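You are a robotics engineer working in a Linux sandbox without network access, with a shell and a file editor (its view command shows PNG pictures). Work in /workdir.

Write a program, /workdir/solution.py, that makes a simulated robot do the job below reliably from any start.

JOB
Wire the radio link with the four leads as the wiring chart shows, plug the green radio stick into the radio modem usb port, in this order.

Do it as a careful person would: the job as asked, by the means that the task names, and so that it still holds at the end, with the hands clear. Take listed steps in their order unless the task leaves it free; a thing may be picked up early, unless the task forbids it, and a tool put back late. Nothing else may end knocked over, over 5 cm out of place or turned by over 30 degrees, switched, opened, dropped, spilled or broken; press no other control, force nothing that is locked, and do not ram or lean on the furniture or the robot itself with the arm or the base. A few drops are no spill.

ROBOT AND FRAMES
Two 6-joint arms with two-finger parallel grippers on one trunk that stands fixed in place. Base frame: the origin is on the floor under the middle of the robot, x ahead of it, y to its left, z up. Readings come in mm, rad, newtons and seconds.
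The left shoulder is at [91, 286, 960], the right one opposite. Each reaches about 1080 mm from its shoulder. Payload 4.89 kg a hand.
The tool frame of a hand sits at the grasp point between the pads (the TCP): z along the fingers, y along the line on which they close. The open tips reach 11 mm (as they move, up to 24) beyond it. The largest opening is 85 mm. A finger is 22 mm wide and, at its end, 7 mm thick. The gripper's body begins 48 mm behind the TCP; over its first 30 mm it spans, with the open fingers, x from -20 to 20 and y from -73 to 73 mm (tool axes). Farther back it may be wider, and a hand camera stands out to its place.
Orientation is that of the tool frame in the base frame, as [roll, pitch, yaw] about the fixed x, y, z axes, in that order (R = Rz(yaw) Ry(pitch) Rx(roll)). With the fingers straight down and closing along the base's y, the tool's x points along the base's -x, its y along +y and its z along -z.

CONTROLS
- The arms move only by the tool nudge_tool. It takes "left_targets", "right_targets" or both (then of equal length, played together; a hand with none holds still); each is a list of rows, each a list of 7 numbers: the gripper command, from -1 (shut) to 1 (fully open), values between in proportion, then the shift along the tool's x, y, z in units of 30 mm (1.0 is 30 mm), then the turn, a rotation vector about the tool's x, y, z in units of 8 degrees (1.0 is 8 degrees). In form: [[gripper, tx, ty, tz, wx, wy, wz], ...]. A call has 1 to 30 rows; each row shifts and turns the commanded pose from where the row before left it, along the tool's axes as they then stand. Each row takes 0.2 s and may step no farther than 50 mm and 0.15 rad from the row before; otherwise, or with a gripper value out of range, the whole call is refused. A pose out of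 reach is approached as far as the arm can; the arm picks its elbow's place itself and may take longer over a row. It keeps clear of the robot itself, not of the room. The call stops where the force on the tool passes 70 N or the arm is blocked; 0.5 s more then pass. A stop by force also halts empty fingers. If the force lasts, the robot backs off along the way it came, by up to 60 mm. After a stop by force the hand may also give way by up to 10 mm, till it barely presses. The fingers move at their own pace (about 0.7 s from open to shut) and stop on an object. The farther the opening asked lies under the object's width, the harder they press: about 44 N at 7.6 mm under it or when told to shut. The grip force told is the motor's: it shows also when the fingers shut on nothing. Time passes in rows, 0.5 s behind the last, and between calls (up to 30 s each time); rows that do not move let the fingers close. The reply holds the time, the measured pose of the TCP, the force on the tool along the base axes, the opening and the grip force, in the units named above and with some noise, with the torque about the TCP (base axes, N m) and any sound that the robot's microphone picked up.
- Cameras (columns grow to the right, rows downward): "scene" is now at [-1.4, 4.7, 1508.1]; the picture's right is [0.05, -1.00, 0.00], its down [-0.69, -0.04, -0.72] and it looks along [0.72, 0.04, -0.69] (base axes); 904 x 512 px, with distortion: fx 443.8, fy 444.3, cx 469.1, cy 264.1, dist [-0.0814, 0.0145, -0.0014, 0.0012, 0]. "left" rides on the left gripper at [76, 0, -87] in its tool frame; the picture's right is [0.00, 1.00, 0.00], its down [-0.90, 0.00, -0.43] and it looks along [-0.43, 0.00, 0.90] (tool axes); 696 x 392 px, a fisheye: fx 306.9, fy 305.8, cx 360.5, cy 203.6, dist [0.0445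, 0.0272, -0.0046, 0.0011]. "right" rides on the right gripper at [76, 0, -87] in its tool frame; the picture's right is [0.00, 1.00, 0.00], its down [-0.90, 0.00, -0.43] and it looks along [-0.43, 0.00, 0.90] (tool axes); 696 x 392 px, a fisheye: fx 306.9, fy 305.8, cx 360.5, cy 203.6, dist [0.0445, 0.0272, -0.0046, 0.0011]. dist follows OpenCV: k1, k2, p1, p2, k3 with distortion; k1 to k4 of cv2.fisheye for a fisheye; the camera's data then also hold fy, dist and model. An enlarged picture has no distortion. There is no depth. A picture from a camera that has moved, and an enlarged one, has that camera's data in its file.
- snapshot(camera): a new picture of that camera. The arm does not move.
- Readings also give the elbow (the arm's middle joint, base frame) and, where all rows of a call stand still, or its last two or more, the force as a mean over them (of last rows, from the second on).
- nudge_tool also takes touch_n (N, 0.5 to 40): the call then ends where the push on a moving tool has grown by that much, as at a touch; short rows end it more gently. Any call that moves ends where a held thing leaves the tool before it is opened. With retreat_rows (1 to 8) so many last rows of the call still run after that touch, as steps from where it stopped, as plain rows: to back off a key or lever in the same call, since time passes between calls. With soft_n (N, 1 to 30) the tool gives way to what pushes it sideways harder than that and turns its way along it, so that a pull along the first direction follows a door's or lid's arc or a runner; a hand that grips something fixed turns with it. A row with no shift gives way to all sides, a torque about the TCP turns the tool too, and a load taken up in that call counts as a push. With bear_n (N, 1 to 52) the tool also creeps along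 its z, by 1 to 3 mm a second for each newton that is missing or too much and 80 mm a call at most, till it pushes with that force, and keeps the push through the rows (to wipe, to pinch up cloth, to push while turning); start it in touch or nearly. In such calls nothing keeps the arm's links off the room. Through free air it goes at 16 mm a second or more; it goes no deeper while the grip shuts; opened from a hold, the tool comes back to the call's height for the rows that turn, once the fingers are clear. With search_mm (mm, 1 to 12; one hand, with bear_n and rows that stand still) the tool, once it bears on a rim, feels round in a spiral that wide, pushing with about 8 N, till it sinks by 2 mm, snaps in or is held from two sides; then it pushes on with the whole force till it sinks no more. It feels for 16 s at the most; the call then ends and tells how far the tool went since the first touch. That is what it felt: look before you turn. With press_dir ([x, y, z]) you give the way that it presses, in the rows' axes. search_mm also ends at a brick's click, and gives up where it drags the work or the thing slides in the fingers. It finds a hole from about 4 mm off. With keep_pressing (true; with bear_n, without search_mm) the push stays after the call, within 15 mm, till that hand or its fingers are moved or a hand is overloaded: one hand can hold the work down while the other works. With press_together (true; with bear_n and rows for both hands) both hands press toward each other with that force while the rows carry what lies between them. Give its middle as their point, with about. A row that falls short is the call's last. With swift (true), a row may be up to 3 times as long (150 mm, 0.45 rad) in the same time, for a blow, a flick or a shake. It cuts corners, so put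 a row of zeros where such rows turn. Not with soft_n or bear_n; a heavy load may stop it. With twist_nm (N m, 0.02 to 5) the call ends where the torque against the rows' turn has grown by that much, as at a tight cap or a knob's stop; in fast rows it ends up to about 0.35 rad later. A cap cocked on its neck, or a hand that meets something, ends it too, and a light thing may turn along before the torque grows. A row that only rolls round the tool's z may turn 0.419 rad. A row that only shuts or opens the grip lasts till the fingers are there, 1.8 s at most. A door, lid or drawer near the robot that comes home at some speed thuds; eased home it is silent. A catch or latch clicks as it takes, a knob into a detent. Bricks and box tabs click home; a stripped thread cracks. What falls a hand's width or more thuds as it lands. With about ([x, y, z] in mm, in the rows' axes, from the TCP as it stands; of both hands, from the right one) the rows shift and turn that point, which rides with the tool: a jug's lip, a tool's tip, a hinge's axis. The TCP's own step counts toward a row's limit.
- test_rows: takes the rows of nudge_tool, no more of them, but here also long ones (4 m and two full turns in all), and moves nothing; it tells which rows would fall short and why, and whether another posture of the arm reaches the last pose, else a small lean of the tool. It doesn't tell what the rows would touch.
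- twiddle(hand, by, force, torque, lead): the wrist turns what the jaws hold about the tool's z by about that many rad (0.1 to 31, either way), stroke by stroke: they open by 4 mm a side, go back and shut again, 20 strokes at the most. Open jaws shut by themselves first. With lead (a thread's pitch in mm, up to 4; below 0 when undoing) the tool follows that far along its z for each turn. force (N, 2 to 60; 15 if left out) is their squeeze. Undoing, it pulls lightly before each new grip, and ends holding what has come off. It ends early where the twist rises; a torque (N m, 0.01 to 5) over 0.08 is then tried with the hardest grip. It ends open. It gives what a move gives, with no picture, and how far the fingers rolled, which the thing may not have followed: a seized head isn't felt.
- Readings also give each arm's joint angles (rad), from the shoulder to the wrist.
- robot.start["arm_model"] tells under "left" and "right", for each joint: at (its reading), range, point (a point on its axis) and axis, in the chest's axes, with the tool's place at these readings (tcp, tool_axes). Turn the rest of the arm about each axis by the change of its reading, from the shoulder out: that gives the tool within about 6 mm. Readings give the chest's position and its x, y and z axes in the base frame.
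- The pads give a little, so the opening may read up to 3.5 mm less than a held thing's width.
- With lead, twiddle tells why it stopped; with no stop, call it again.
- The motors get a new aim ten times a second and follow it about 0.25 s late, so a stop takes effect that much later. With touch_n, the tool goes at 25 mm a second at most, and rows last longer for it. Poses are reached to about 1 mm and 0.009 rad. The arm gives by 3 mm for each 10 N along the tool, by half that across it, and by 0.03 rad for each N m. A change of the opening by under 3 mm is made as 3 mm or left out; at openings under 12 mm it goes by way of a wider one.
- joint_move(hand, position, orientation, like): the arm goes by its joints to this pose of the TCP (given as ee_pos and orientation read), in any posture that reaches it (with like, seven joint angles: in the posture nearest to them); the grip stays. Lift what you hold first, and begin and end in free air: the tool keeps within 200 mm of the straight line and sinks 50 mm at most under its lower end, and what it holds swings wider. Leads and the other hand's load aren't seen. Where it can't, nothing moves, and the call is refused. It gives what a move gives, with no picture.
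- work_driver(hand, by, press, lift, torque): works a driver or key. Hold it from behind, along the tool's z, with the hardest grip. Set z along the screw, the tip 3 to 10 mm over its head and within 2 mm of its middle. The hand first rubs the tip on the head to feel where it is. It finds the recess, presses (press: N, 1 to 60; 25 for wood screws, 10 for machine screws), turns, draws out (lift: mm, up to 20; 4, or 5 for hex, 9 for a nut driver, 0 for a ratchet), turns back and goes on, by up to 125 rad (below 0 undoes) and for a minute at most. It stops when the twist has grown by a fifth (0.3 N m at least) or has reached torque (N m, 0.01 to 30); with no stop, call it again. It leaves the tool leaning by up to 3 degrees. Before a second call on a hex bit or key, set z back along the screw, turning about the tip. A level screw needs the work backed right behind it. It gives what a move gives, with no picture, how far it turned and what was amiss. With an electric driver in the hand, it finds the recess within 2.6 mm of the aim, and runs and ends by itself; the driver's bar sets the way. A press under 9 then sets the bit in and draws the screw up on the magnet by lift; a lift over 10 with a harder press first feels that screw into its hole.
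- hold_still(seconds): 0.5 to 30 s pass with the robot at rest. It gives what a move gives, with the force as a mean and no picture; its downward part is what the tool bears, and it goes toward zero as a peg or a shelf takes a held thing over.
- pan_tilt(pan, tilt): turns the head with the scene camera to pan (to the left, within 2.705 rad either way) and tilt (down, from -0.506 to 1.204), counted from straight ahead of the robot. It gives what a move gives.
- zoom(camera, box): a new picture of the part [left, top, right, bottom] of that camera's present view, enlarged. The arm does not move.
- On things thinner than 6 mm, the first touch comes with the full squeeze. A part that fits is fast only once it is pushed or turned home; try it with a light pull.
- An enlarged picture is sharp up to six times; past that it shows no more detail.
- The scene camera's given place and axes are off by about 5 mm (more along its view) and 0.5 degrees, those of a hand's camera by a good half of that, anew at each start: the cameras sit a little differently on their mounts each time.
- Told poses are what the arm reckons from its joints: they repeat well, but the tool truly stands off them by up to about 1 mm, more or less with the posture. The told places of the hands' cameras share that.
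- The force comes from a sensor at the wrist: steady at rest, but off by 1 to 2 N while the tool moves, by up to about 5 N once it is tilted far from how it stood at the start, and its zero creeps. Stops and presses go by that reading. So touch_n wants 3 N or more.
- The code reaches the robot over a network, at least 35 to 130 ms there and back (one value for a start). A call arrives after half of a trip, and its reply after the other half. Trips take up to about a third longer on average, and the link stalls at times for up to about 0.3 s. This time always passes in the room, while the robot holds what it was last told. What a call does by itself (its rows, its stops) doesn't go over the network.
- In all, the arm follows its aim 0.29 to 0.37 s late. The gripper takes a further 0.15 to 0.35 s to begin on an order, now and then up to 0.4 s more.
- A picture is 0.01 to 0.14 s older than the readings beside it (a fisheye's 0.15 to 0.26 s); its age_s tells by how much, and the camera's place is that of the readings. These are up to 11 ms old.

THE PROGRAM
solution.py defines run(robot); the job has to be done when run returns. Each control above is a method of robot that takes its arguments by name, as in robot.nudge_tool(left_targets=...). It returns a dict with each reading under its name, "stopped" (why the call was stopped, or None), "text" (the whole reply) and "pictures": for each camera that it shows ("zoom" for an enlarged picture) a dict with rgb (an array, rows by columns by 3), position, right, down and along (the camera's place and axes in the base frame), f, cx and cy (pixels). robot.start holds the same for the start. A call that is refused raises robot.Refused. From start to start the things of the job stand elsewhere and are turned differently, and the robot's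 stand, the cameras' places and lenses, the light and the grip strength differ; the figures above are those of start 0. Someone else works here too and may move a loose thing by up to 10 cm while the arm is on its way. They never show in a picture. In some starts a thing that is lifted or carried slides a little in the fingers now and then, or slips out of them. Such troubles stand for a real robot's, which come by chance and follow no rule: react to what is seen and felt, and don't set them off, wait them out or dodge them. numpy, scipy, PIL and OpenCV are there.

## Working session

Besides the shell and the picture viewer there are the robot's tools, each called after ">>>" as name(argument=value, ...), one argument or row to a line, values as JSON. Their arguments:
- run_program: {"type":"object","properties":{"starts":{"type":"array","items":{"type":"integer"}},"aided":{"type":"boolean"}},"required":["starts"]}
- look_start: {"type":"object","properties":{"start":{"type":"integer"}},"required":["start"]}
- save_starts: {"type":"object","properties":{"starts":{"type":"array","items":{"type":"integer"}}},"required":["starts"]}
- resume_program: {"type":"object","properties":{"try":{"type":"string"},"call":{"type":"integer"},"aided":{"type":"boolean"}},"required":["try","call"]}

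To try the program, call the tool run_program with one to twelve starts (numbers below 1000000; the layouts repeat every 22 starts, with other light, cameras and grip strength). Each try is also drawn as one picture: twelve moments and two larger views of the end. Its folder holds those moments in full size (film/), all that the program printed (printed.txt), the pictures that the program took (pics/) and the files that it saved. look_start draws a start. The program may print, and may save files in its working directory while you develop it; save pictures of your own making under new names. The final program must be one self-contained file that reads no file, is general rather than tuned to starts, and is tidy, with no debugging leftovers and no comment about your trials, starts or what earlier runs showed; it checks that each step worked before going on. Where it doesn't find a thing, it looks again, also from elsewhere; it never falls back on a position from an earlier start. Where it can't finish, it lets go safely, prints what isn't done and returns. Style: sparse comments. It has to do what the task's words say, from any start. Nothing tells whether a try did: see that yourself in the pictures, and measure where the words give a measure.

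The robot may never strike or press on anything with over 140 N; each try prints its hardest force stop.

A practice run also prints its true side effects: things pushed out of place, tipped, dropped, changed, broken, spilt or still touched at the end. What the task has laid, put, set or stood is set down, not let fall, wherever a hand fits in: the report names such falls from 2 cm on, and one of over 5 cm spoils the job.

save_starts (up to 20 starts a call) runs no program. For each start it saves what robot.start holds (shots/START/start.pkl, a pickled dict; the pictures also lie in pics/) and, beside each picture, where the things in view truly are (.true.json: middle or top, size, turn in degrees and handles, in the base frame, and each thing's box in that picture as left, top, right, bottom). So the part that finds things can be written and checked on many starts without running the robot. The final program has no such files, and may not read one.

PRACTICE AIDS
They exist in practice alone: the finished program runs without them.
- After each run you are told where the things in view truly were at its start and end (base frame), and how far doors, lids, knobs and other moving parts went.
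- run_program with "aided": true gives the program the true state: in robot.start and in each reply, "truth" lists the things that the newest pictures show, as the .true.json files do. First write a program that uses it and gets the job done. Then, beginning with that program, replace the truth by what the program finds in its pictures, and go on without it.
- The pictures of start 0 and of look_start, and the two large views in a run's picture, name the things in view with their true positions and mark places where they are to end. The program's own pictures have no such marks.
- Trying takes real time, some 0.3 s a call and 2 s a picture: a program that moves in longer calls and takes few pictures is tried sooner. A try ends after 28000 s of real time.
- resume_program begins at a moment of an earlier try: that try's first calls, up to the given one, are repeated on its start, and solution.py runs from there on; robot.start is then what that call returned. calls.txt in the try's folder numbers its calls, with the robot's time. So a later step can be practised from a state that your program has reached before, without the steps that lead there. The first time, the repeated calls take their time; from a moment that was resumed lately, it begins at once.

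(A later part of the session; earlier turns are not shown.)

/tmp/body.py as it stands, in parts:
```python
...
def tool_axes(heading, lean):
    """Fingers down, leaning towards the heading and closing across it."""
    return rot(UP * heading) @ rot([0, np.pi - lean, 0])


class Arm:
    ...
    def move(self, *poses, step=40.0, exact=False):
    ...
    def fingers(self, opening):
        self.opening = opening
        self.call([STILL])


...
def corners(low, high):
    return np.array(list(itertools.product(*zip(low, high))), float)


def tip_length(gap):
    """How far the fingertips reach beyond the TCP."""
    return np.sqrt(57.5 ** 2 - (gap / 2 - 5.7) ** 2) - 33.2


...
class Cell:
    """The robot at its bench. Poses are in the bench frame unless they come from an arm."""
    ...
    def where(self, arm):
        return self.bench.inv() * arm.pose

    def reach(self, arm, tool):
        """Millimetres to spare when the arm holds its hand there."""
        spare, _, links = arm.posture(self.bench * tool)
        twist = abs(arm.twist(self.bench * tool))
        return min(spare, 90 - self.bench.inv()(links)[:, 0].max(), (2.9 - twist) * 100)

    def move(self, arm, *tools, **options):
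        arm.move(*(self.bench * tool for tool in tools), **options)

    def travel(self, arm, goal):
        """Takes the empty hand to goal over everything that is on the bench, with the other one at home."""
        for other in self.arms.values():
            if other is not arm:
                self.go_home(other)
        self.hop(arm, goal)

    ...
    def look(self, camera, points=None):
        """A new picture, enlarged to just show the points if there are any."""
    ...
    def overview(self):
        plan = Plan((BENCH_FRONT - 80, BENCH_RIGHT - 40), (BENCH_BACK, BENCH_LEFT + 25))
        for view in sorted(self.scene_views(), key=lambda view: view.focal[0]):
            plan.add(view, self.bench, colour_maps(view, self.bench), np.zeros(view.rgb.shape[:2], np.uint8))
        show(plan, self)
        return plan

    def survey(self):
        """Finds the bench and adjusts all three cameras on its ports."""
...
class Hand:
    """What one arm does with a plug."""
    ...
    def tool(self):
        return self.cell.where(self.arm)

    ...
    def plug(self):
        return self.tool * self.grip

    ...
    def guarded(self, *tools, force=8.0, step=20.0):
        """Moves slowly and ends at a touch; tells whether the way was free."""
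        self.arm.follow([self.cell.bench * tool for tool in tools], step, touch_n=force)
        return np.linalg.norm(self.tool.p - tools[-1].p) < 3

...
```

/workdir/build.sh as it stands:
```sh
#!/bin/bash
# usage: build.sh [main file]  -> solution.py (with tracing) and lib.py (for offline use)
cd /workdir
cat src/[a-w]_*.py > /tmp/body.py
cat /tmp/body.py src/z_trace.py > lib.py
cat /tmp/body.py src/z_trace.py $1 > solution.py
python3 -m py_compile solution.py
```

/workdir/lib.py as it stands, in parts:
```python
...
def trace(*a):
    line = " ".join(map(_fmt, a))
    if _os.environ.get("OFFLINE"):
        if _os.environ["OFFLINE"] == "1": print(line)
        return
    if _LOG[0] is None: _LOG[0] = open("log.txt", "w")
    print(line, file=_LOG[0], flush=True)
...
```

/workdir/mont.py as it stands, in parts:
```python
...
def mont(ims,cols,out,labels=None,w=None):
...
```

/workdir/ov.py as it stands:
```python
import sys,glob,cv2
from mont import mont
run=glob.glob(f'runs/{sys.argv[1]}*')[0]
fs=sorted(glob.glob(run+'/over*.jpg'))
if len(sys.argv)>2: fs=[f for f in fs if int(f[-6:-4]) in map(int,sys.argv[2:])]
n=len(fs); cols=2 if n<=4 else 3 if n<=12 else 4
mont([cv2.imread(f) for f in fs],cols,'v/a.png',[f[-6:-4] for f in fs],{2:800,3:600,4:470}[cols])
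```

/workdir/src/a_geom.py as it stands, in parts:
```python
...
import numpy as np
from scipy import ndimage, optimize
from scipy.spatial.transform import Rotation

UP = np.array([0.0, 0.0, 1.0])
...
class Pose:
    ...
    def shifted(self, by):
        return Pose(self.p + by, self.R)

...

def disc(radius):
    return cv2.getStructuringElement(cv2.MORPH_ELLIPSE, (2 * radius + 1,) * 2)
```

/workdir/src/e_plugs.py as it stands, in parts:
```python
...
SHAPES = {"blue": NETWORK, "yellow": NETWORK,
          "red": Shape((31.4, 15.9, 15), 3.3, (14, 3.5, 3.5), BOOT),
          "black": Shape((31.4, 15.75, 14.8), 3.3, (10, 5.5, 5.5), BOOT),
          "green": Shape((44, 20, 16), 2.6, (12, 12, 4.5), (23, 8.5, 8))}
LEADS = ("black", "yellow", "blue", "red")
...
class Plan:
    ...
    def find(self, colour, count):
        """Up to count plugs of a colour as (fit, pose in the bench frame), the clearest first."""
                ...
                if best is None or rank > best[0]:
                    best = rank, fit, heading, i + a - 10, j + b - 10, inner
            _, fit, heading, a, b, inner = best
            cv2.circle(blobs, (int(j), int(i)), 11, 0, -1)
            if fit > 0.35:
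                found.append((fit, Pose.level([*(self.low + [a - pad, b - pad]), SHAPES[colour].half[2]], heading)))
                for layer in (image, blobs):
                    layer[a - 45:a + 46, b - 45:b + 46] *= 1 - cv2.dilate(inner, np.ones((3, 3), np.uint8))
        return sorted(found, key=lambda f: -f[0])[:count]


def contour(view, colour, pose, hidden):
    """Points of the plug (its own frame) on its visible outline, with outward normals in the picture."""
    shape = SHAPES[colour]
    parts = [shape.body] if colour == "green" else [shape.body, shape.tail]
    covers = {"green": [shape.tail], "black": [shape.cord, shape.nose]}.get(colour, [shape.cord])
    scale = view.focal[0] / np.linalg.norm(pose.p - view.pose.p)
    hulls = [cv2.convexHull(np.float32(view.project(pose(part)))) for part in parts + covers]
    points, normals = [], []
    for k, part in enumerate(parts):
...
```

View /workdir/v/lay1.png

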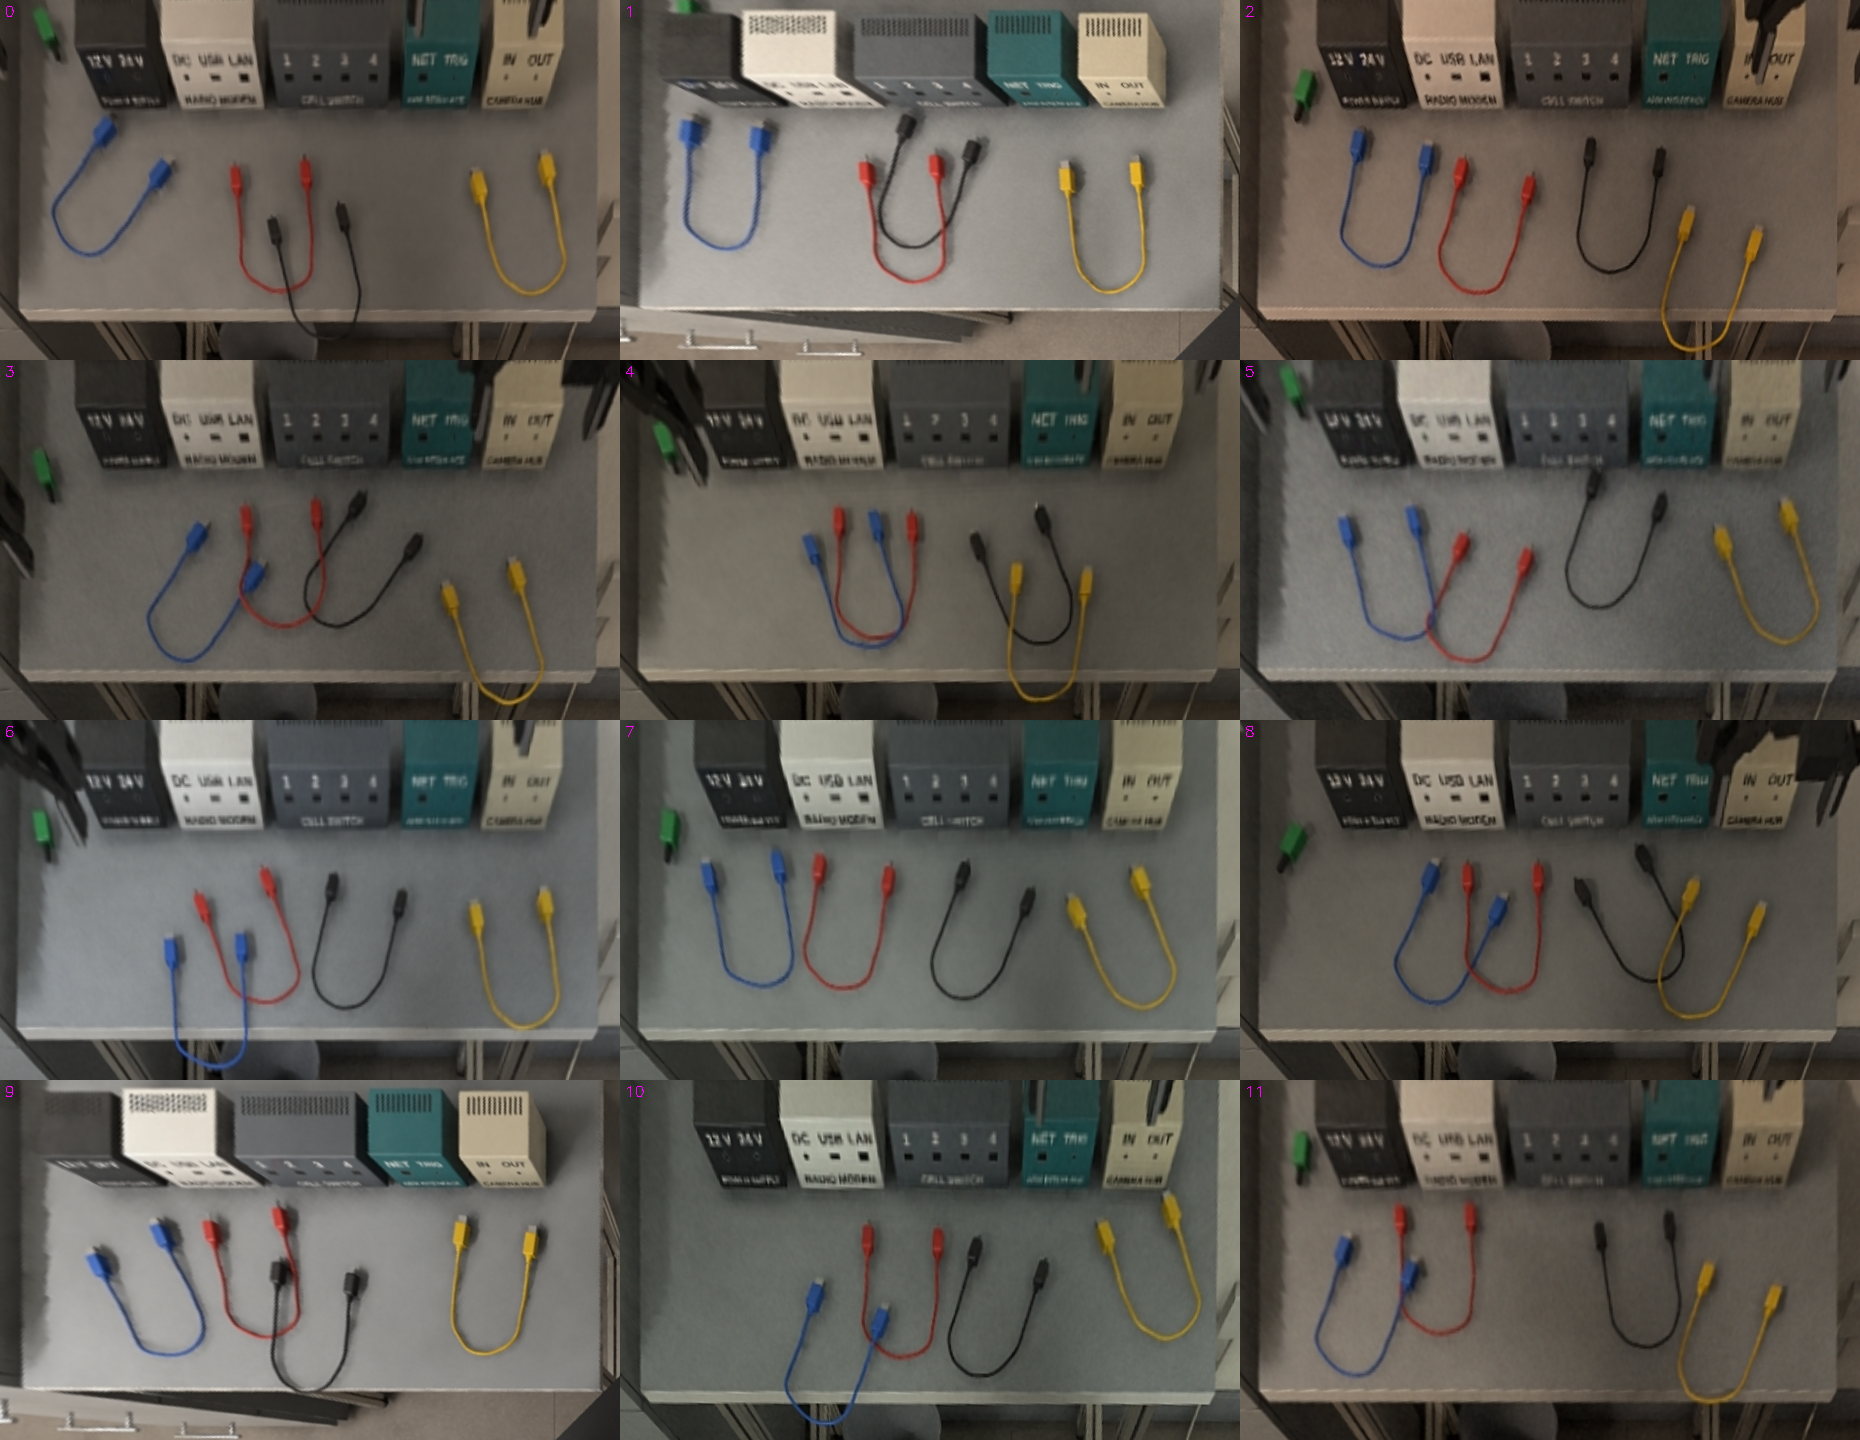

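View /workdir/v/lay2.png

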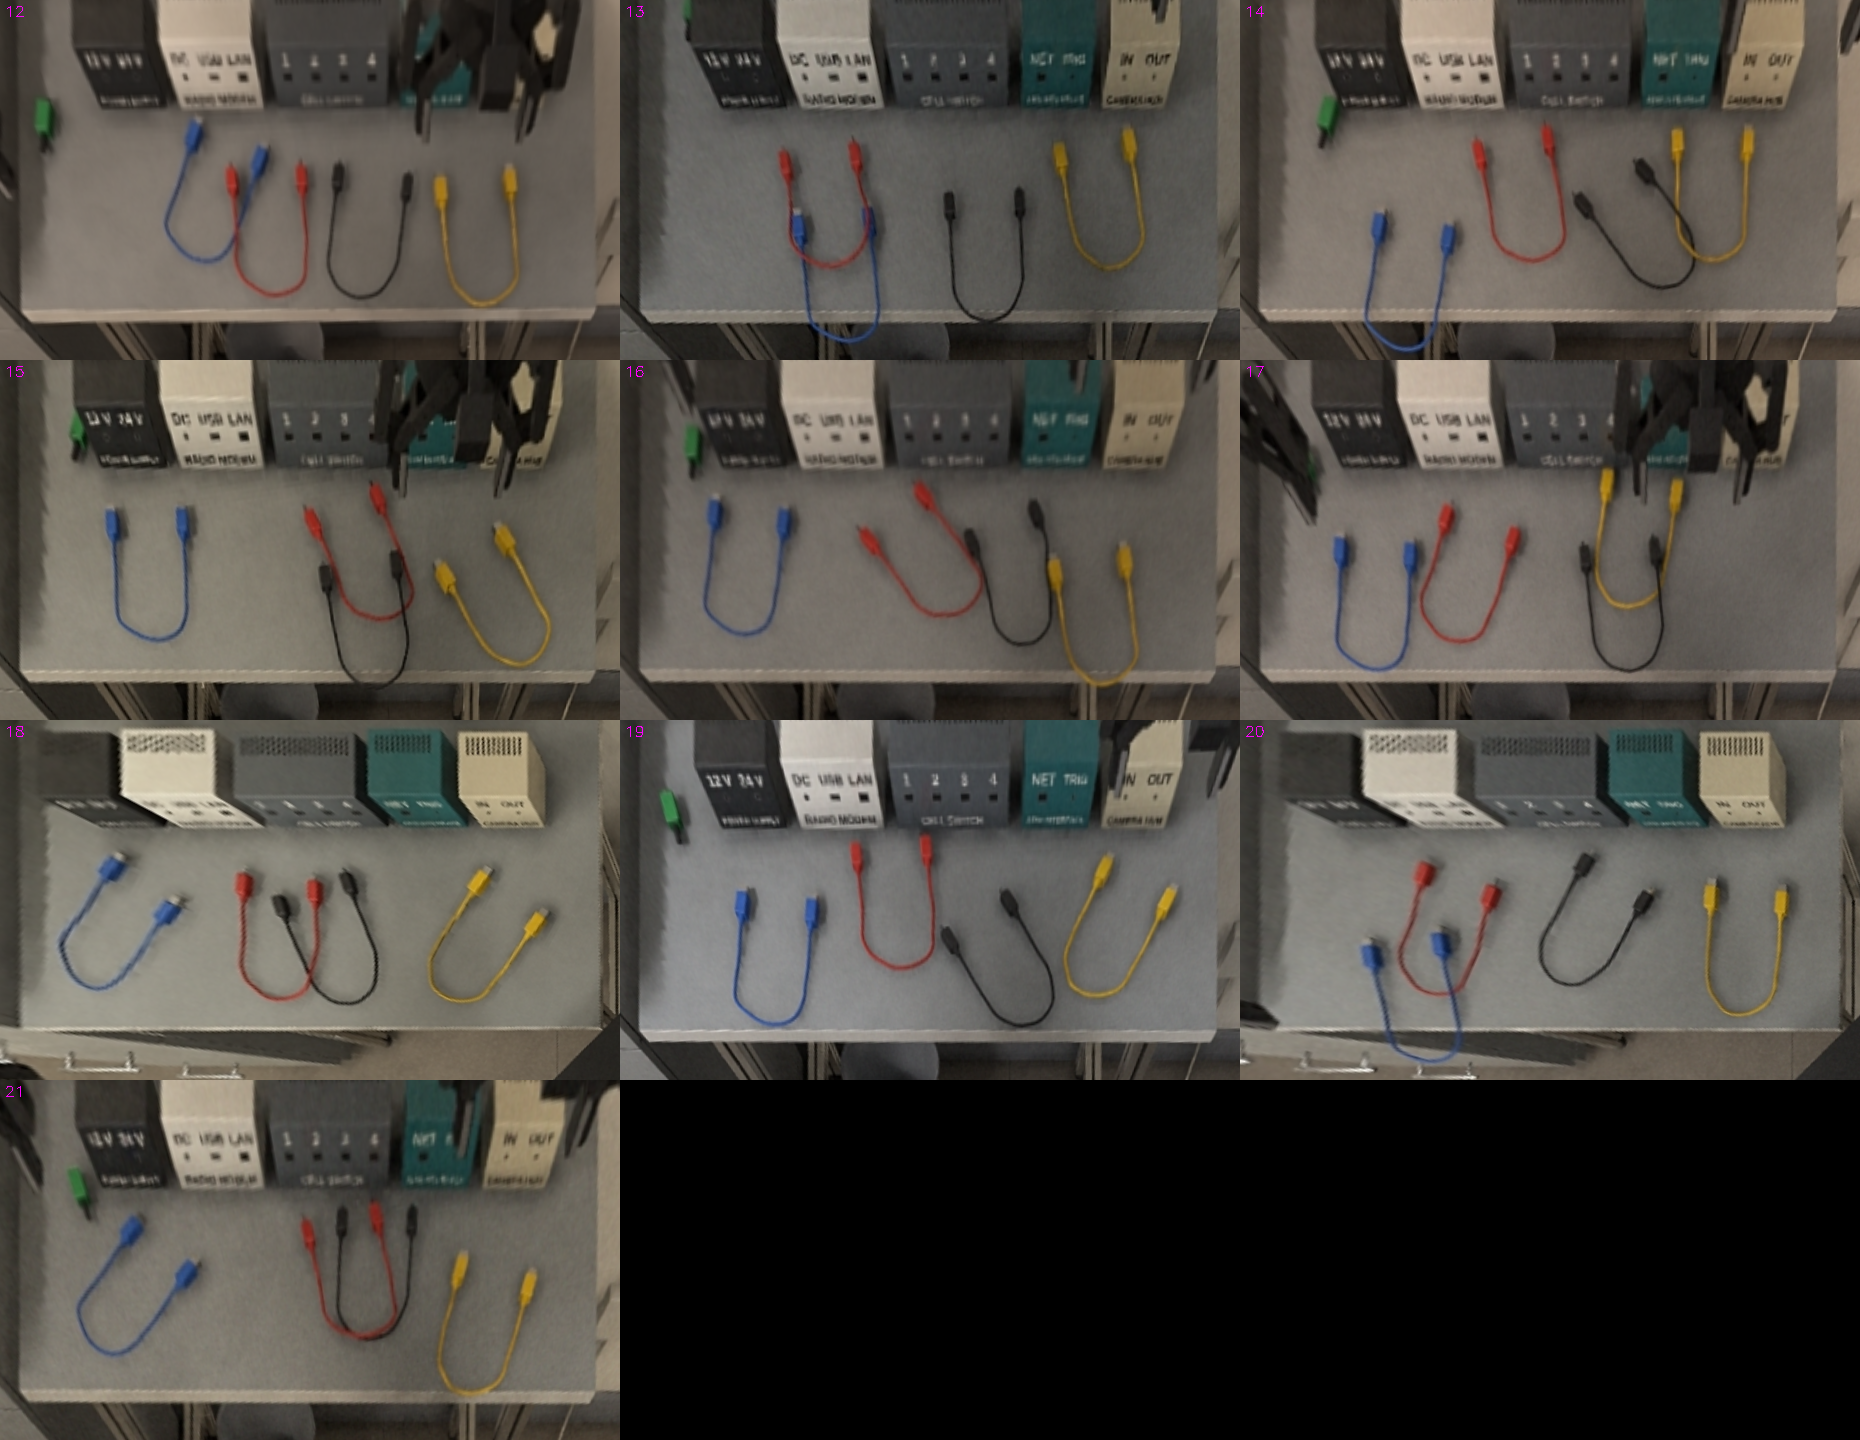

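View /workdir/v/r7.png

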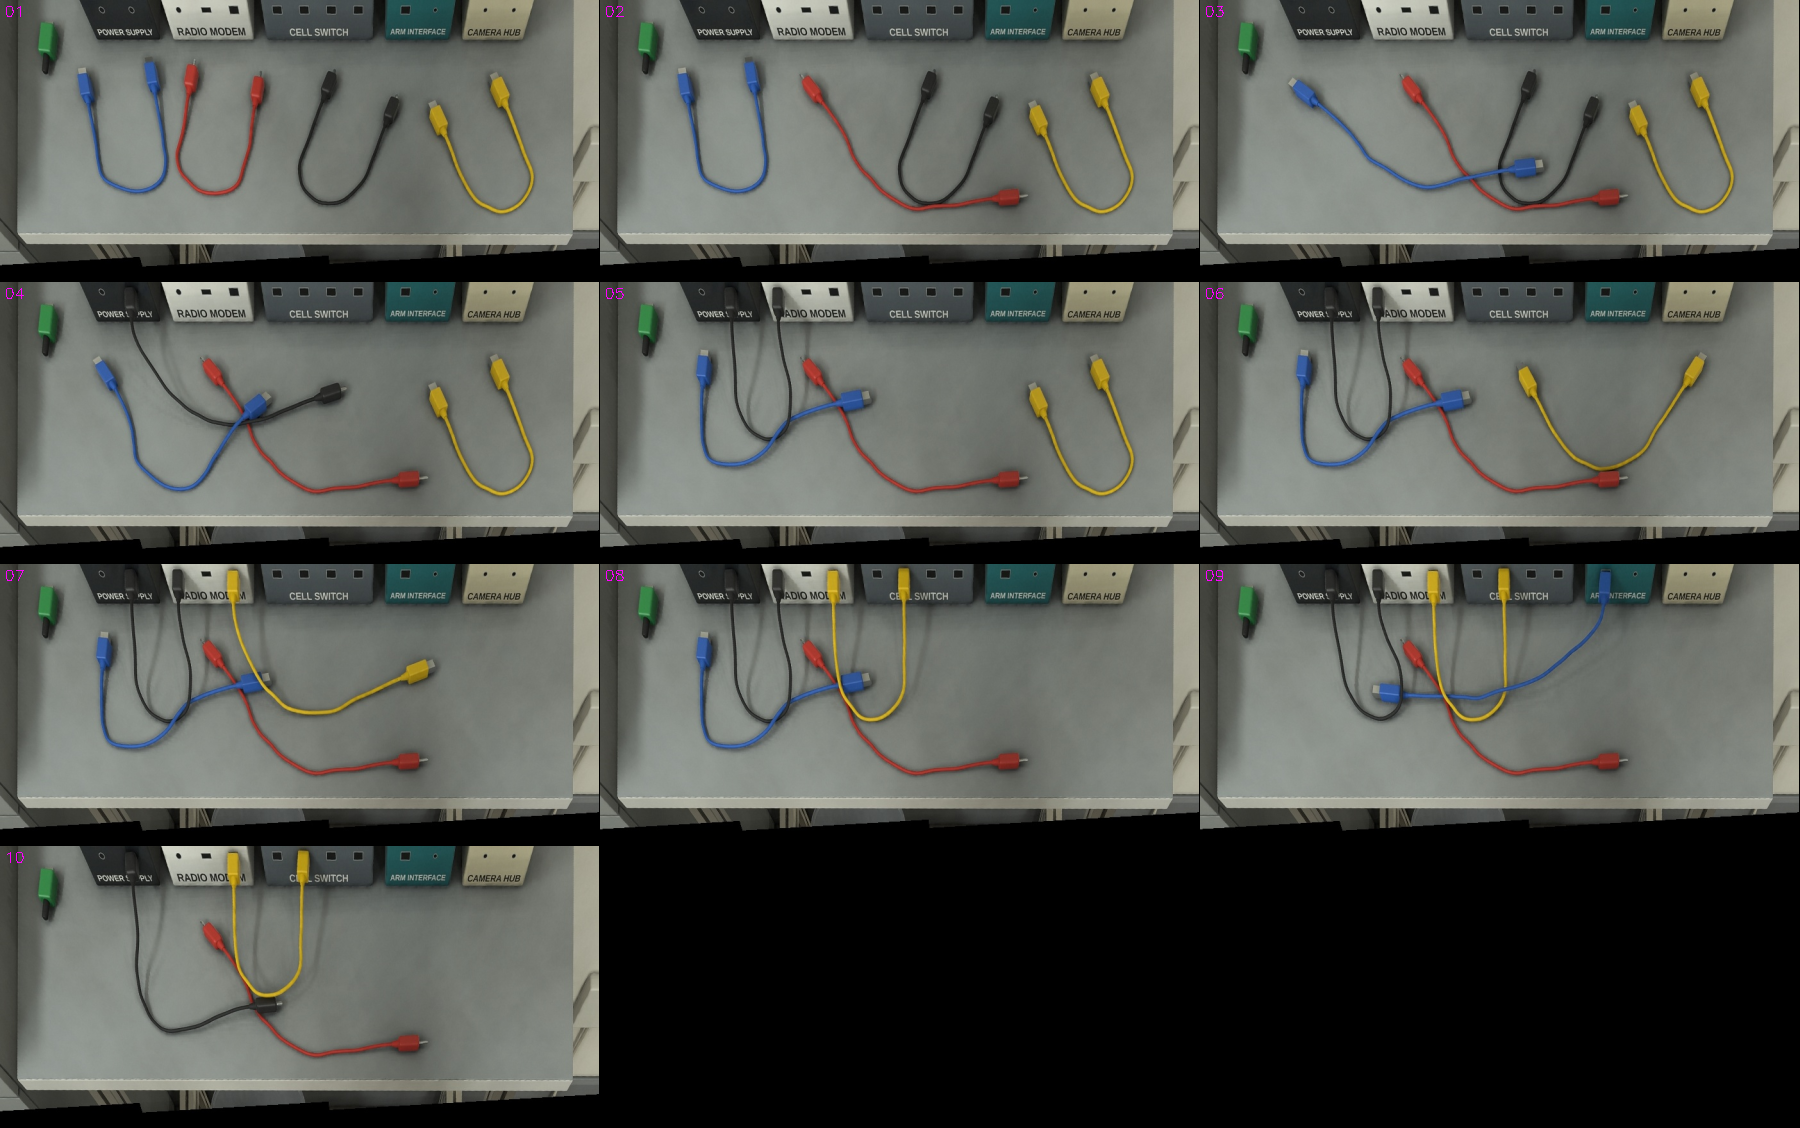

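```bash
cd /workdir && cat runs/009_start7/printed.txt | cut -c1-400 | head -30; cat runs/009_start7/log.txt | sed -n 20,75p | cut -c1-200; cat t_fit.py t_ba.py t_find.py mont.py | head -90
```

```text
trouble the blue lead is caught
ports right 6
    right 9 t 38.70 [824.3 -70.1 854.8] F [1.6 0.7 -2.3] gap 85.10 
ports right 7
    right 12 t 42.50 [825.0 -107.6 854.6] F [3.6 0.9 -2.4] gap 85.10 
ports right 7
    right 6 t 45.10 [851.1 25.6 884.1] F [1.4 0.6 0.0] gap 85.10 
ports right 10
    right 7 t 47.90 [803.3 41.3 847.4] F [3.2 0.9 -2.4] gap 85.10 
ports right 10
bench [895.2 0.4 740.7] -0.02 [-4.1 -0.5 -10.3 2.7 11.1 -6.1] [1.8 0.2 3.4 -1.9 -3.4 -5.0] [-1.2 3.7 -1.9 -2.5 0.1 -7.4]
    right 20 t 53.20 [447.9 -488.4 1130.2] F [0.7 0.8 -0.8] gap 85.10 
overview 1
== red -1 None [-67.0 260.0 -10.0] [-85.0 157.0 -10.0]
arm left 24.72 16.00
    left 17 t 62.10 [803.4 158.6 813.3] F [0.0 0.1 0.8] gap 38.50 
fit red 1.00 [1.4 0.2 -0.7] [-0.1 0.7 0.1]
    left 1 t 63.30 [805.4 158.9 790.8] F [0.4 0.1 0.5] gap 38.50 
    left 1 t 64.30 [805.1 158.9 789.7] F [0.2 0.3 0.9] gap 38.50 
    left 2 t 66.00 [805.1 158.8 768.5] F [0.0 -0.1 0.5] gap 38.50 
    left 1 t 67.80 [805.0 158.8 768.5] F [0.1 -0.4 0.6] gap 22.40 
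    left 1 t 69.20 [805.0 158.8 768.4] F [0.2 0.1 0.1] gap 17.20 
staged 17.20 0.00
    left 1 t 70.60 [805.0 158.8 768.5] F [0.3 -0.5 0.9] gap 16.10 
shut 16.10 36.90
    left 22 t 85.80 [643.7 -72.3 802.9] F [-0.6 0.6 0.8] gap 16.10 
    left 2 t 87.90 [643.8 -72.2 770.3] F [-0.8 0.0 0.9] gap 16.10 
    left 1 t 89.30 [643.8 -72.2 770.3] F [-0.8 0.1 1.7] gap 26.80 
    left 4 t 90.90 [643.9 -72.3 816.7] F [-0.7 0.2 0.6] gap 26.80 
    left 19 t 95.50 [445.8 489.4 1129.4] F [-0.5 -0.5 0.3] gap 26.80 
overview 2
== blue -1 None [-83.0 423.0 10.0] [-65.0 321.0 10.0]
arm left 24.72 16.00
    left 15 t 104.10 [823.9 320.4 813.6] F [0.2 0.0 1.1] gap 38.10 
fit blue 1.00 [0.7 -1.1 -0.1] [0.1 0.2 -0.4]
    left 1 t 105.30 [824.9 319.4 790.8] F [0.4 -0.4 0.5] gap 38.10 
    left 1 t 106.30 [824.7 319.6 789.7] F [0.2 -0.4 0.4] gap 38.10 
    left 2 t 108.10 [825.1 319.7 768.2] F [-0.1 0.1 0.5] gap 38.10 
    left 1 t 109.50 [825.1 319.7 768.1] F [0.2 -0.2 1.0] gap 22.00 
    left 1 t 110.90 [825.1 319.7 768.1] F [0.0 -0.3 0.7] gap 18.00 
staged 18.00 0.10
    left 1 t 112.30 [825.1 319.6 768.3] F [-0.4 -0.4 0.9] gap 16.10 
shut 16.10 36.90
    left 25 t 128.20 [689.0 56.7 801.8] F [-1.0 0.7 1.0] gap 16.10 
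    left 2 t 130.30 [688.8 56.8 769.5] F [-0.8 -0.2 1.3] gap 16.10 
    left 1 t 131.70 [688.8 56.9 769.5] F [-0.7 -0.5 1.2] gap 26.80 
    left 4 t 133.30 [688.6 57.0 815.2] F [-0.8 -0.3 1.0] gap 26.80 
    left 17 t 137.50 [446.5 490.2 1129.1] F [-0.2 -0.4 0.6] gap 26.80 
overview 3
== black 1 24V [-79.0 46.0 -20.0] [-123.0 -49.0 -20.0]
arm left 24.72 16.00
    left 19 t 146.70 [809.2 48.8 814.6] F [-0.7 0.4 1.4] gap 38.10 
fit black 1.00 [3.3 2.0 -1.2] [0.1 0.1 -1.7]
    left 1 t 147.90 [813.2 48.8 791.9] F [-0.1 -0.8 0.8] gap 38.10 
    left 1 t 148.90 [814.2 50.2 789.6] F [-0.3 -0.1 0.6] gap 38.10 
    left 2 t 150.60 [813.1 49.2 769.7] F [-0.3 0.0 1.7] gap 38.10 
    left 1 t 151.90 [813.1 49.3 769.7] F [-0.3 -0.3 1.8] gap 22.00 
from t_close import *
def recal(k,b,data):
    st=pickle.load(open(f'shots/{k}/start.pkl','rb'))
    off={s:finger_offset(View(st['pictures'][s]),Pose(st[s+'_ee_pos'],Rotation.from_euler('xyz',st[s+'_orientation']).as_matrix())) for s in ('left','right')}
    for d in data:
        if d['side']:
            v=d['view']; m=v.told.inv()*v.pose; six=np.r_[m.p,rotvec(m.R)]
            _,dn,al=CAMERA.inv()(FINGER_MIDDLE); six[0]-=six@[1,0,0,0,al,-dn]+off[d['side']]
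            v.pose=v.told.varied(six)
def six(a,b):
    m=a.inv()*b; return np.r_[m.p,np.degrees(rotvec(m.R))]
if __name__=='__main__':
  rng=np.random.default_rng(0); ims=[];lab=[]
  for k in (9,13,3,8):
    b,data=loadrun(f'runs/007_start{k}/close.pkl'); recal(k,b,data)
    for d in data:
        if d['kind'] not in sys.argv[1].split(','): continue
        v=d['view']; c=d['colour']; true=b*d['plug']; true.p[2]=b.p[2]+SHAPES[c].half[2]
        if d['kind']=='held': true=true.shifted(UP*33)
        held=d['kind'] in('held','shut')
        st=true.varied(rng.uniform(-1,1,6)*([5,0,3,0,0.15,0] if held else [6,6,0,0,0,0.2])*float(sys.argv[2]))
        t=time.time(); hid=hand_mask(v,d['gap'])
        p,sh=fit_plug(v,c,st,[8,1,6,0.03,0.3,0.05] if held else [9,9,2,0.15,0.08,0.35],hid)
        print(k,c,d['kind'],six(true,p),round(sh,2),round(time.time()-t,2))
        im=overlay(v,c,p); im[cv2.morphologyEx(hid,cv2.MORPH_GRADIENT,np.ones((3,3)))>0]=(255,255,0); ims.append(im); lab.append(f'{k} {sh:.2f}')
  mont(ims[:32],8,'v/a.png',lab,240)
import os,time,sys; os.environ['OFFLINE']='0'
from lib import *
import pickle,glob
np.set_printoptions(precision=2,suppress=True,linewidth=150)
res={}
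def calib(f):
    p,h,data=pickle.load(open(f,'rb')); bench=Pose.level(p,h); mounts={}; S=[]
    for c,pic in data:
        v=View(pic,mounts.get(c,np.zeros(6)))
        names=[n for n in PORTS if np.linalg.norm(bench(PORTS[n][0])-v.pose.p)<(330 if c!='scene' else 1e4)]
        if not names: continue
        px=find_ports(v,bench,24 if c not in mounts else 8,names)
        if len(px)<2: continue
        S.append((c,v,px)); bench,mounts,e=fit_bench(bench,S)
    return bench,mounts,e,S,data
if __name__=='__main__':
  for f in sorted(glob.glob('runs/006*/survey.pkl')):
    bench,mounts,e,S,data=calib(f)
    print(f,bench.p,np.degrees(bench.heading).round(2),'usb',bench(PORTS['USB'][0]),e,[len(s[2]) for s in S])
    for c in mounts: print('  ',c,mounts[c][:3],mounts[c][3:]*1000)
    for c,v,px in S:
        if c=='scene': continue
        v.pose=v.told.varied(mounts[c])
        for n,uv in px.items():
            P=PORTS[n][0]; J=np.column_stack([v.project(bench(P+d))-v.project(bench(P)) for d in ([0,1,0],[0,0,1])])
            res.setdefault(n,[]).append(np.linalg.solve(J,uv-v.project(bench(P))))
  for n,r in res.items(): print(n,len(r),np.mean(r,0),np.std(r,0))
from t_ba import *
import json
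def draw(plan,found):
    pal={'blue':(0,80,255),'red':(255,0,0),'yellow':(255,220,0),'green':(0,220,0),'black':(200,200,200)}
    im=sum(np.minimum(plan.high[c],1)[...,None]*np.array(pal[c]) for c in pal)+(~plan.seen)[...,None]*np.array([40,0,40])
    im=np.ascontiguousarray(np.clip(im,0,255).astype(np.uint8))
    for c,fs in found.items():
        for f,p in fs:
            a=p.p[:2]-plan.low; b=p([35,0,0])[:2]-plan.low
            cv2.line(im,(int(a[1]),int(a[0])),(int(b[1]),int(b[0])),(255,0,255),1)
    return im[::-1,::-1,::-1]
if __name__=='__main__':
  ims=[]
  for f in sorted(glob.glob('runs/006*/survey.pkl')):
    bench,mounts,e,S,data=calib(f)
    t=time.time()
    plan=Plan((-380,-380),(200,560))
    for j in (1,2):
        v=View(data[j][1],mounts['scene']); plan.add(v,bench,colour_maps(v,bench),np.zeros(v.rgb.shape[:2],np.uint8))
    found={c:plan.find(c,3) for c in SHAPES}
    print(f,time.time()-t)
    for c in found: print('  ',c,[(round(float(s),2),bench(p.p)[:2].round().tolist(),round(np.degrees(wrap(p.heading+bench.heading-np.pi/2)))) for s,p in found[c]])
    ims.append(draw(plan,found))
  from mont import mont
  mont(ims,2,'v/a.png',w=800)
import cv2,numpy as np,sys,glob
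def mont(ims,cols,out,labels=None,w=None):
    w=w or ims[0].shape[1]; h=int(round(w*ims[0].shape[0]/ims[0].shape[1]))
    o=[]
    for i,im in enumerate(ims):
        s=min(w/im.shape[1],h/im.shape[0]); t=cv2.resize(im,None,fx=s,fy=s,interpolation=cv2.INTER_AREA if s<1 else cv2.INTER_CUBIC)[:h,:w]
        if t.ndim==2: t=cv2.cvtColor(t,cv2.COLOR_GRAY2BGR)
        c=np.zeros((h,w,3),np.uint8); c[:t.shape[0],:t.shape[1]]=t
        if labels: cv2.putText(c,str(labels[i]),(4,16),0,0.5,(255,0,255),1)
        o.append(c)
    while len(o)%cols: o.append(o[0]*0)
    cv2.imwrite(out,np.vstack([np.hstack(o[i:i+cols]) for i in range(0,len(o),cols)]))
```

```bash
cd /workdir && python3 - <<'E'
import re
s=open('src/a_geom.py').read()
s=s.replace("from scipy import ndimage, optimize\n","from scipy import ndimage, optimize, sparse\n").replace("from scipy.spatial.transform import Rotation","from scipy.sparse.csgraph import dijkstra\nfrom scipy.spatial.transform import Rotation")
s=s.replace('''


def disc(radius):''','''

def resample(line, step):
    lengths = np.r_[0, np.cumsum(np.linalg.norm(np.diff(line, axis=0), axis=1))]
    at = np.linspace(0, lengths[-1], max(2, round(lengths[-1] / step) + 1))
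    return np.column_stack([np.interp(at, lengths, column) for column in np.transpose(line)])


def cheapest_path(cost, start, goal):
    """The cells of the cheapest way across a grid of costs."""
    index = np.arange(cost.size).reshape(cost.shape)
    pairs = [(index[:-1], index[1:], 1), (index[:, :-1], index[:, 1:], 1),
             (index[:-1, :-1], index[1:, 1:], 1.41), (index[:-1, 1:], index[1:, :-1], 1.41)]
    a, b, weight = (np.concatenate(part) for part in zip(*[
        (i.ravel(), j.ravel(), length * (cost.flat[i.ravel()] + cost.flat[j.ravel()])) for i, j, length in pairs]))
    start, goal = (index[tuple(np.clip(np.int32(p), 0, np.subtract(cost.shape, 1)))] for p in (start, goal))
    before = dijkstra(sparse.csr_matrix((weight, (a, b)), (cost.size,) * 2), False, goal, True)[1]
    path = [start]
    while path[-1] != goal:
        path.append(before[path[-1]])
    return np.column_stack(np.unravel_index(path, cost.shape))


def disc(radius):''')
open('src/a_geom.py','w').write(s)
s=open('src/e_plugs.py').read()
s=s.replace('''        return sorted(found, key=lambda f: -f[0])[:count]
''','''        return sorted(found, key=lambda f: -f[0])[:count]

    def cord(self, colour, plugs):
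        """The middle line of the cord between two plugs, in steps of 5 mm."""
        own = cv2.GaussianBlur(np.minimum(self.flat[colour], 1), (0, 0), 1.2)
        others = cv2.dilate(np.max([self.flat[name] for name in LEADS if name != colour], axis=0), disc(2))
        cost = 1 + 20 * np.clip(1 - own / 0.8, 0, 1) ** 2 * np.where(others > 0.5, 0.35, 1)
        ends = [plug([SHAPES[colour].end, 0, 0])[:2] for plug in plugs]
        path = cheapest_path(cost[::2, ::2], *((end - self.low + 1) / 2 for end in ends)) * 2.0 + self.low
        return resample(ndimage.gaussian_filter1d(resample(path, 1), 4, axis=0, mode="nearest"), 5)
''')
open('src/e_plugs.py','w').write(s)
E
cat > src/x_hang.py <<'E'


def run(robot):
    cell = Cell(robot)
    cell.survey()
    def pic(name, cam="scene", pts=None):
        v = cell.look(cam, pts); cv2.imwrite(name + ".jpg", v.rgb[..., ::-1])
    def transfer(n, colour, s_to, a_to, shake=False):
        plan = cell.overview()
        plugs = sorted([p for f, p in plan.find(colour, 2)], key=lambda p: -p.p[1])
        cord = plan.cord(colour, plugs)
        k = len(cord) // 2
        t = cord[k + 2] - cord[k - 2]
        trace("==", colour, *[np.r_[p.p[:2], np.degrees(p.heading)] for p in plugs], "len", 5 * len(cord), "mid", cord[k])
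        h = np.arctan2(t[1], t[0])
        best = None
        for arm in cell.arms.values():
            for flip in (0, np.pi):
                g = Pose([*cord[k], tip_length(10) + 0.8], tool_axes(h + flip, 0))
                R1 = tool_axes(-np.pi / 2 + flip, 0)
                lay = [Pose([a_to - 10, s_to, 225], R1), Pose([a_to - 10, s_to, 195], R1)] + [
                    Pose([a_to - 10 - 150 * np.sin(u), s_to, 26 + 160 * np.cos(u)], R1) for u in np.linspace(0, np.pi / 2, 8)]
                m = min(cell.reach(arm, x) for x in [g] + lay)
                if best is None or m > best[0]: best = m, arm, g, lay
        m, arm, g, lay = best
        trace("arm", arm.side, m)
        hand = Hand(cell, arm)
        arm.opening = 26
        cell.travel(arm, g.shifted(UP * 40))
        hand.guarded(g, force=5)
        arm.fingers(0)
        trace("shut", arm.gap, arm.squeeze)
        c = np.r_[(plugs[0].p + plugs[1].p)[:2] / 2, 0]
        out = g.p - c; out[2] = 0; r = np.linalg.norm(out); out /= r
        cell.move(arm, *[Pose(c + out * (10 + (r - 10) * np.cos(u)) + UP * (g.p[2] + 170 * np.sin(u)), g.R) for u in np.linspace(0.2, np.pi / 2, 7)],
                  Pose(c + out * 10 + UP * 225, g.R), step=20)
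        p = hand.tool.p
        pic(f"h{n}a", pts=corners((p[0] - 100, p[1] - 150, 0), (p[0] + 100, p[1] + 150, 230)))
        pic(f"h{n}b", arm.side)
        cell.move(arm, lay[0], step=25)
        p = hand.tool.p
        pic(f"h{n}c", pts=corners((p[0] - 100, p[1] - 150, 0), (p[0] + 100, p[1] + 150, 230)))
        pic(f"h{n}d", arm.side)
        cell.move(arm, *lay[1:], step=15)
        arm.fingers(20)
        cell.move(arm, hand.tool.shifted(UP * 45))
    try:
        transfer(1, "black", 100, -70)
        transfer(2, "yellow", -20, -70)
        transfer(3, "red", -170, -70)
        transfer(4, "blue", 300, -70)
        transfer(5, "black", 440, -100)
    except Trouble as e:
        print("trouble", e)
    cell.overview()
E
./build.sh src/x_hang.py
```

```text
(no output)
```

>>> run_program(
  starts=[7],
)

```text
start 7: the program ran to its end; ended at 139 s after 72 calls; force stops 0; side effects: rl red lead is still touched; picture: runs/010_start7/film.png
truly, at the start (base frame, mm): blue network lead middle [719.0, 354.0, 743.0]; blue network plug middle [815.0, 423.0, 747.0], turned -81.0 degrees; blue network plug middle [832.0, 320.0, 747.0], turned -81.0 degrees; red trigger lead middle [716.0, 227.0, 743.0]; red trigger plug middle [831.0, 259.0, 747.0], turned -100.0 degrees; red trigger plug middle [812.0, 156.0, 747.0], turned -100.0 degrees; black power lead middle [701.0, 38.0, 743.0]; black power plug middle [818.0, 47.0, 747.0], turned -112.0 degrees; black power plug middle [779.0, -50.0, 747.0], turned -112.0 degrees; yellow network lead middle [690.0, -214.0, 743.0]; yellow network plug middle [765.0, -122.0, 747.0], turned -65.0 degrees; yellow network plug middle [809.0, -217.0, 747.0], turned -65.0 degrees; green radio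 stick middle [876.0, 482.0, 748.0], turned -96.0 degrees; yellow cleaning cloth middle [819.0, 708.0, 851.0], its own corners [[948.0, 849.0, 851.0], [688.0, 839.0, 851.0], [695.0, 576.0, 851.0], [954.0, 586.0, 852.0]], 100% lying open
truly, at the end (base frame, mm): blue network lead middle [719.0, 354.0, 743.0]; blue network plug middle [815.0, 423.0, 747.0], turned -81.0 degrees; blue network plug middle [832.0, 320.0, 747.0], turned -81.0 degrees; red trigger lead middle [441.0, -497.0, 1042.0]; red trigger plug middle [396.0, -494.0, 937.0], turned -29.0 degrees; red trigger plug middle [465.0, -525.0, 934.0], turned -29.0 degrees; black power lead middle [718.0, 95.0, 743.0]; black power plug middle [827.0, 136.0, 747.0], turned -99.0 degrees; black power plug middle [815.0, 54.0, 747.0], turned -77.0 degrees; yellow network lead middle [708.0, -20.0, 745.0]; yellow network plug middle [808.0, 24.0, 747.0], turned -99.0 degrees; yellow network plug middle [816.0, -45.0, 747.0], turned -72.0 degrees; green radio stick middle [876.0, 482.0, 748.0], turned -96.0 degrees; radio modem usb port middle [901.0, 227.0, 780.0], turned -90.0 degrees
trouble the right hand did not get where it was sent
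```

```bash
cd /workdir; sed -n '28,$p' runs/010_start7/log.txt | cut -c1-200; python3 - <<'E'
import cv2,glob
from mont import mont
fs=sorted(glob.glob('runs/010_start7/h*.jpg'))
mont([cv2.imread(f) for f in fs],4,'v/b.png',[f[-7:-4] for f in fs],450)
E
python3 ov.py 010_start7
```

```text
ports right 10
bench [895.0 0.3 740.7] -0.10 [-4.6 -0.5 -10.3 2.6 11.6 -5.2] [2.0 -0.3 3.5 -3.1 -4.8 -4.5] [-1.0 3.6 -1.8 -2.7 -1.9 -7.0]
    right 20 t 51.30 [447.7 -489.1 1129.7] F [0.4 1.3 -0.5] gap 85.10 
overview 1
== black [-79.0 46.0 -20.0] [-118.0 -51.0 -20.0] len 345 mid [-254.7 61.9]
arm left 66.00
    left 21 t 60.60 [639.4 62.8 806.1] F [0.3 0.6 0.5] gap 26.00 
    left 3 t 63.00 [640.0 62.8 766.1] F [-0.1 -0.3 0.6] gap 26.00 
    left 1 t 64.40 [640.0 62.8 766.2] F [-0.1 -0.2 1.4] gap 2.90 
shut 2.90 37.10
    left 16 t 68.40 [786.9 2.3 966.0] F [-0.1 0.1 0.0] gap 2.00 
    left 5 t 70.50 [814.8 101.0 966.0] F [0.4 -0.5 1.2] gap 1.50 
    left 25 t 76.60 [664.8 101.1 767.2] F [-0.2 0.0 1.1] gap 0.90 
    left 1 t 78.00 [664.8 101.1 767.2] F [0.0 0.0 0.3] gap 19.60 
    left 2 t 79.20 [663.6 101.9 812.3] F [-0.2 0.1 0.8] gap 19.60 
    left 19 t 84.00 [447.3 490.2 1129.9] F [0.0 -0.2 0.6] gap 19.60 
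overview 2
== yellow [-133.0 -125.0 20.0] [-89.0 -220.0 20.0] len 345 mid [-263.1 -241.6]
arm right 32.87
    right 13 t 92.10 [631.4 -240.2 806.3] F [0.0 0.6 -0.9] gap 26.00 
    right 3 t 94.50 [631.6 -240.3 766.5] F [-0.1 0.3 0.3] gap 26.00 
    right 1 t 96.10 [631.5 -240.3 766.5] F [0.2 0.4 0.4] gap 2.90 
shut 2.90 37.20
    right 16 t 100.20 [774.0 -176.0 966.0] F [0.2 1.6 -0.6] gap 2.40 
    right 7 t 102.70 [814.3 -19.8 966.0] F [0.7 0.7 -0.3] gap 2.00 
    right 25 t 108.80 [664.6 -19.3 767.8] F [0.0 0.2 0.9] gap 2.00 
    right 1 t 110.20 [664.6 -19.2 767.6] F [0.3 0.3 0.9] gap 20.00 
    right 2 t 111.40 [664.3 -19.4 813.4] F [0.7 0.7 -0.4] gap 20.00 
    right 17 t 115.70 [447.1 -489.0 1130.7] F [0.0 1.1 -0.3] gap 19.60 
overview 3
== red [-67.0 260.0 -10.0] [-85.0 157.0 -10.0] len 345 mid [-239.9 237.3]
arm right 38.22
    right 24 t 125.70 [653.7 238.4 806.4] F [0.7 1.0 0.5] gap 25.50 
    right 3 t 128.10 [654.1 238.3 766.4] F [-0.4 0.3 0.9] gap 25.50 
    right 1 t 129.70 [654.1 238.3 766.5] F [-0.5 0.0 1.2] gap 2.90 
shut 2.90 37.40
    right 16 t 132.10 [697.9 229.0 884.3] F [0.2 1.2 -0.3] gap 2.90 
    right 7 t 133.10 [700.2 227.8 886.5] F [0.4 1.0 -0.4] gap 2.90 
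    right 22 t 138.50 [446.7 -488.6 1129.9] F [0.3 0.9 -0.8] gap 2.40 
overview 4
```

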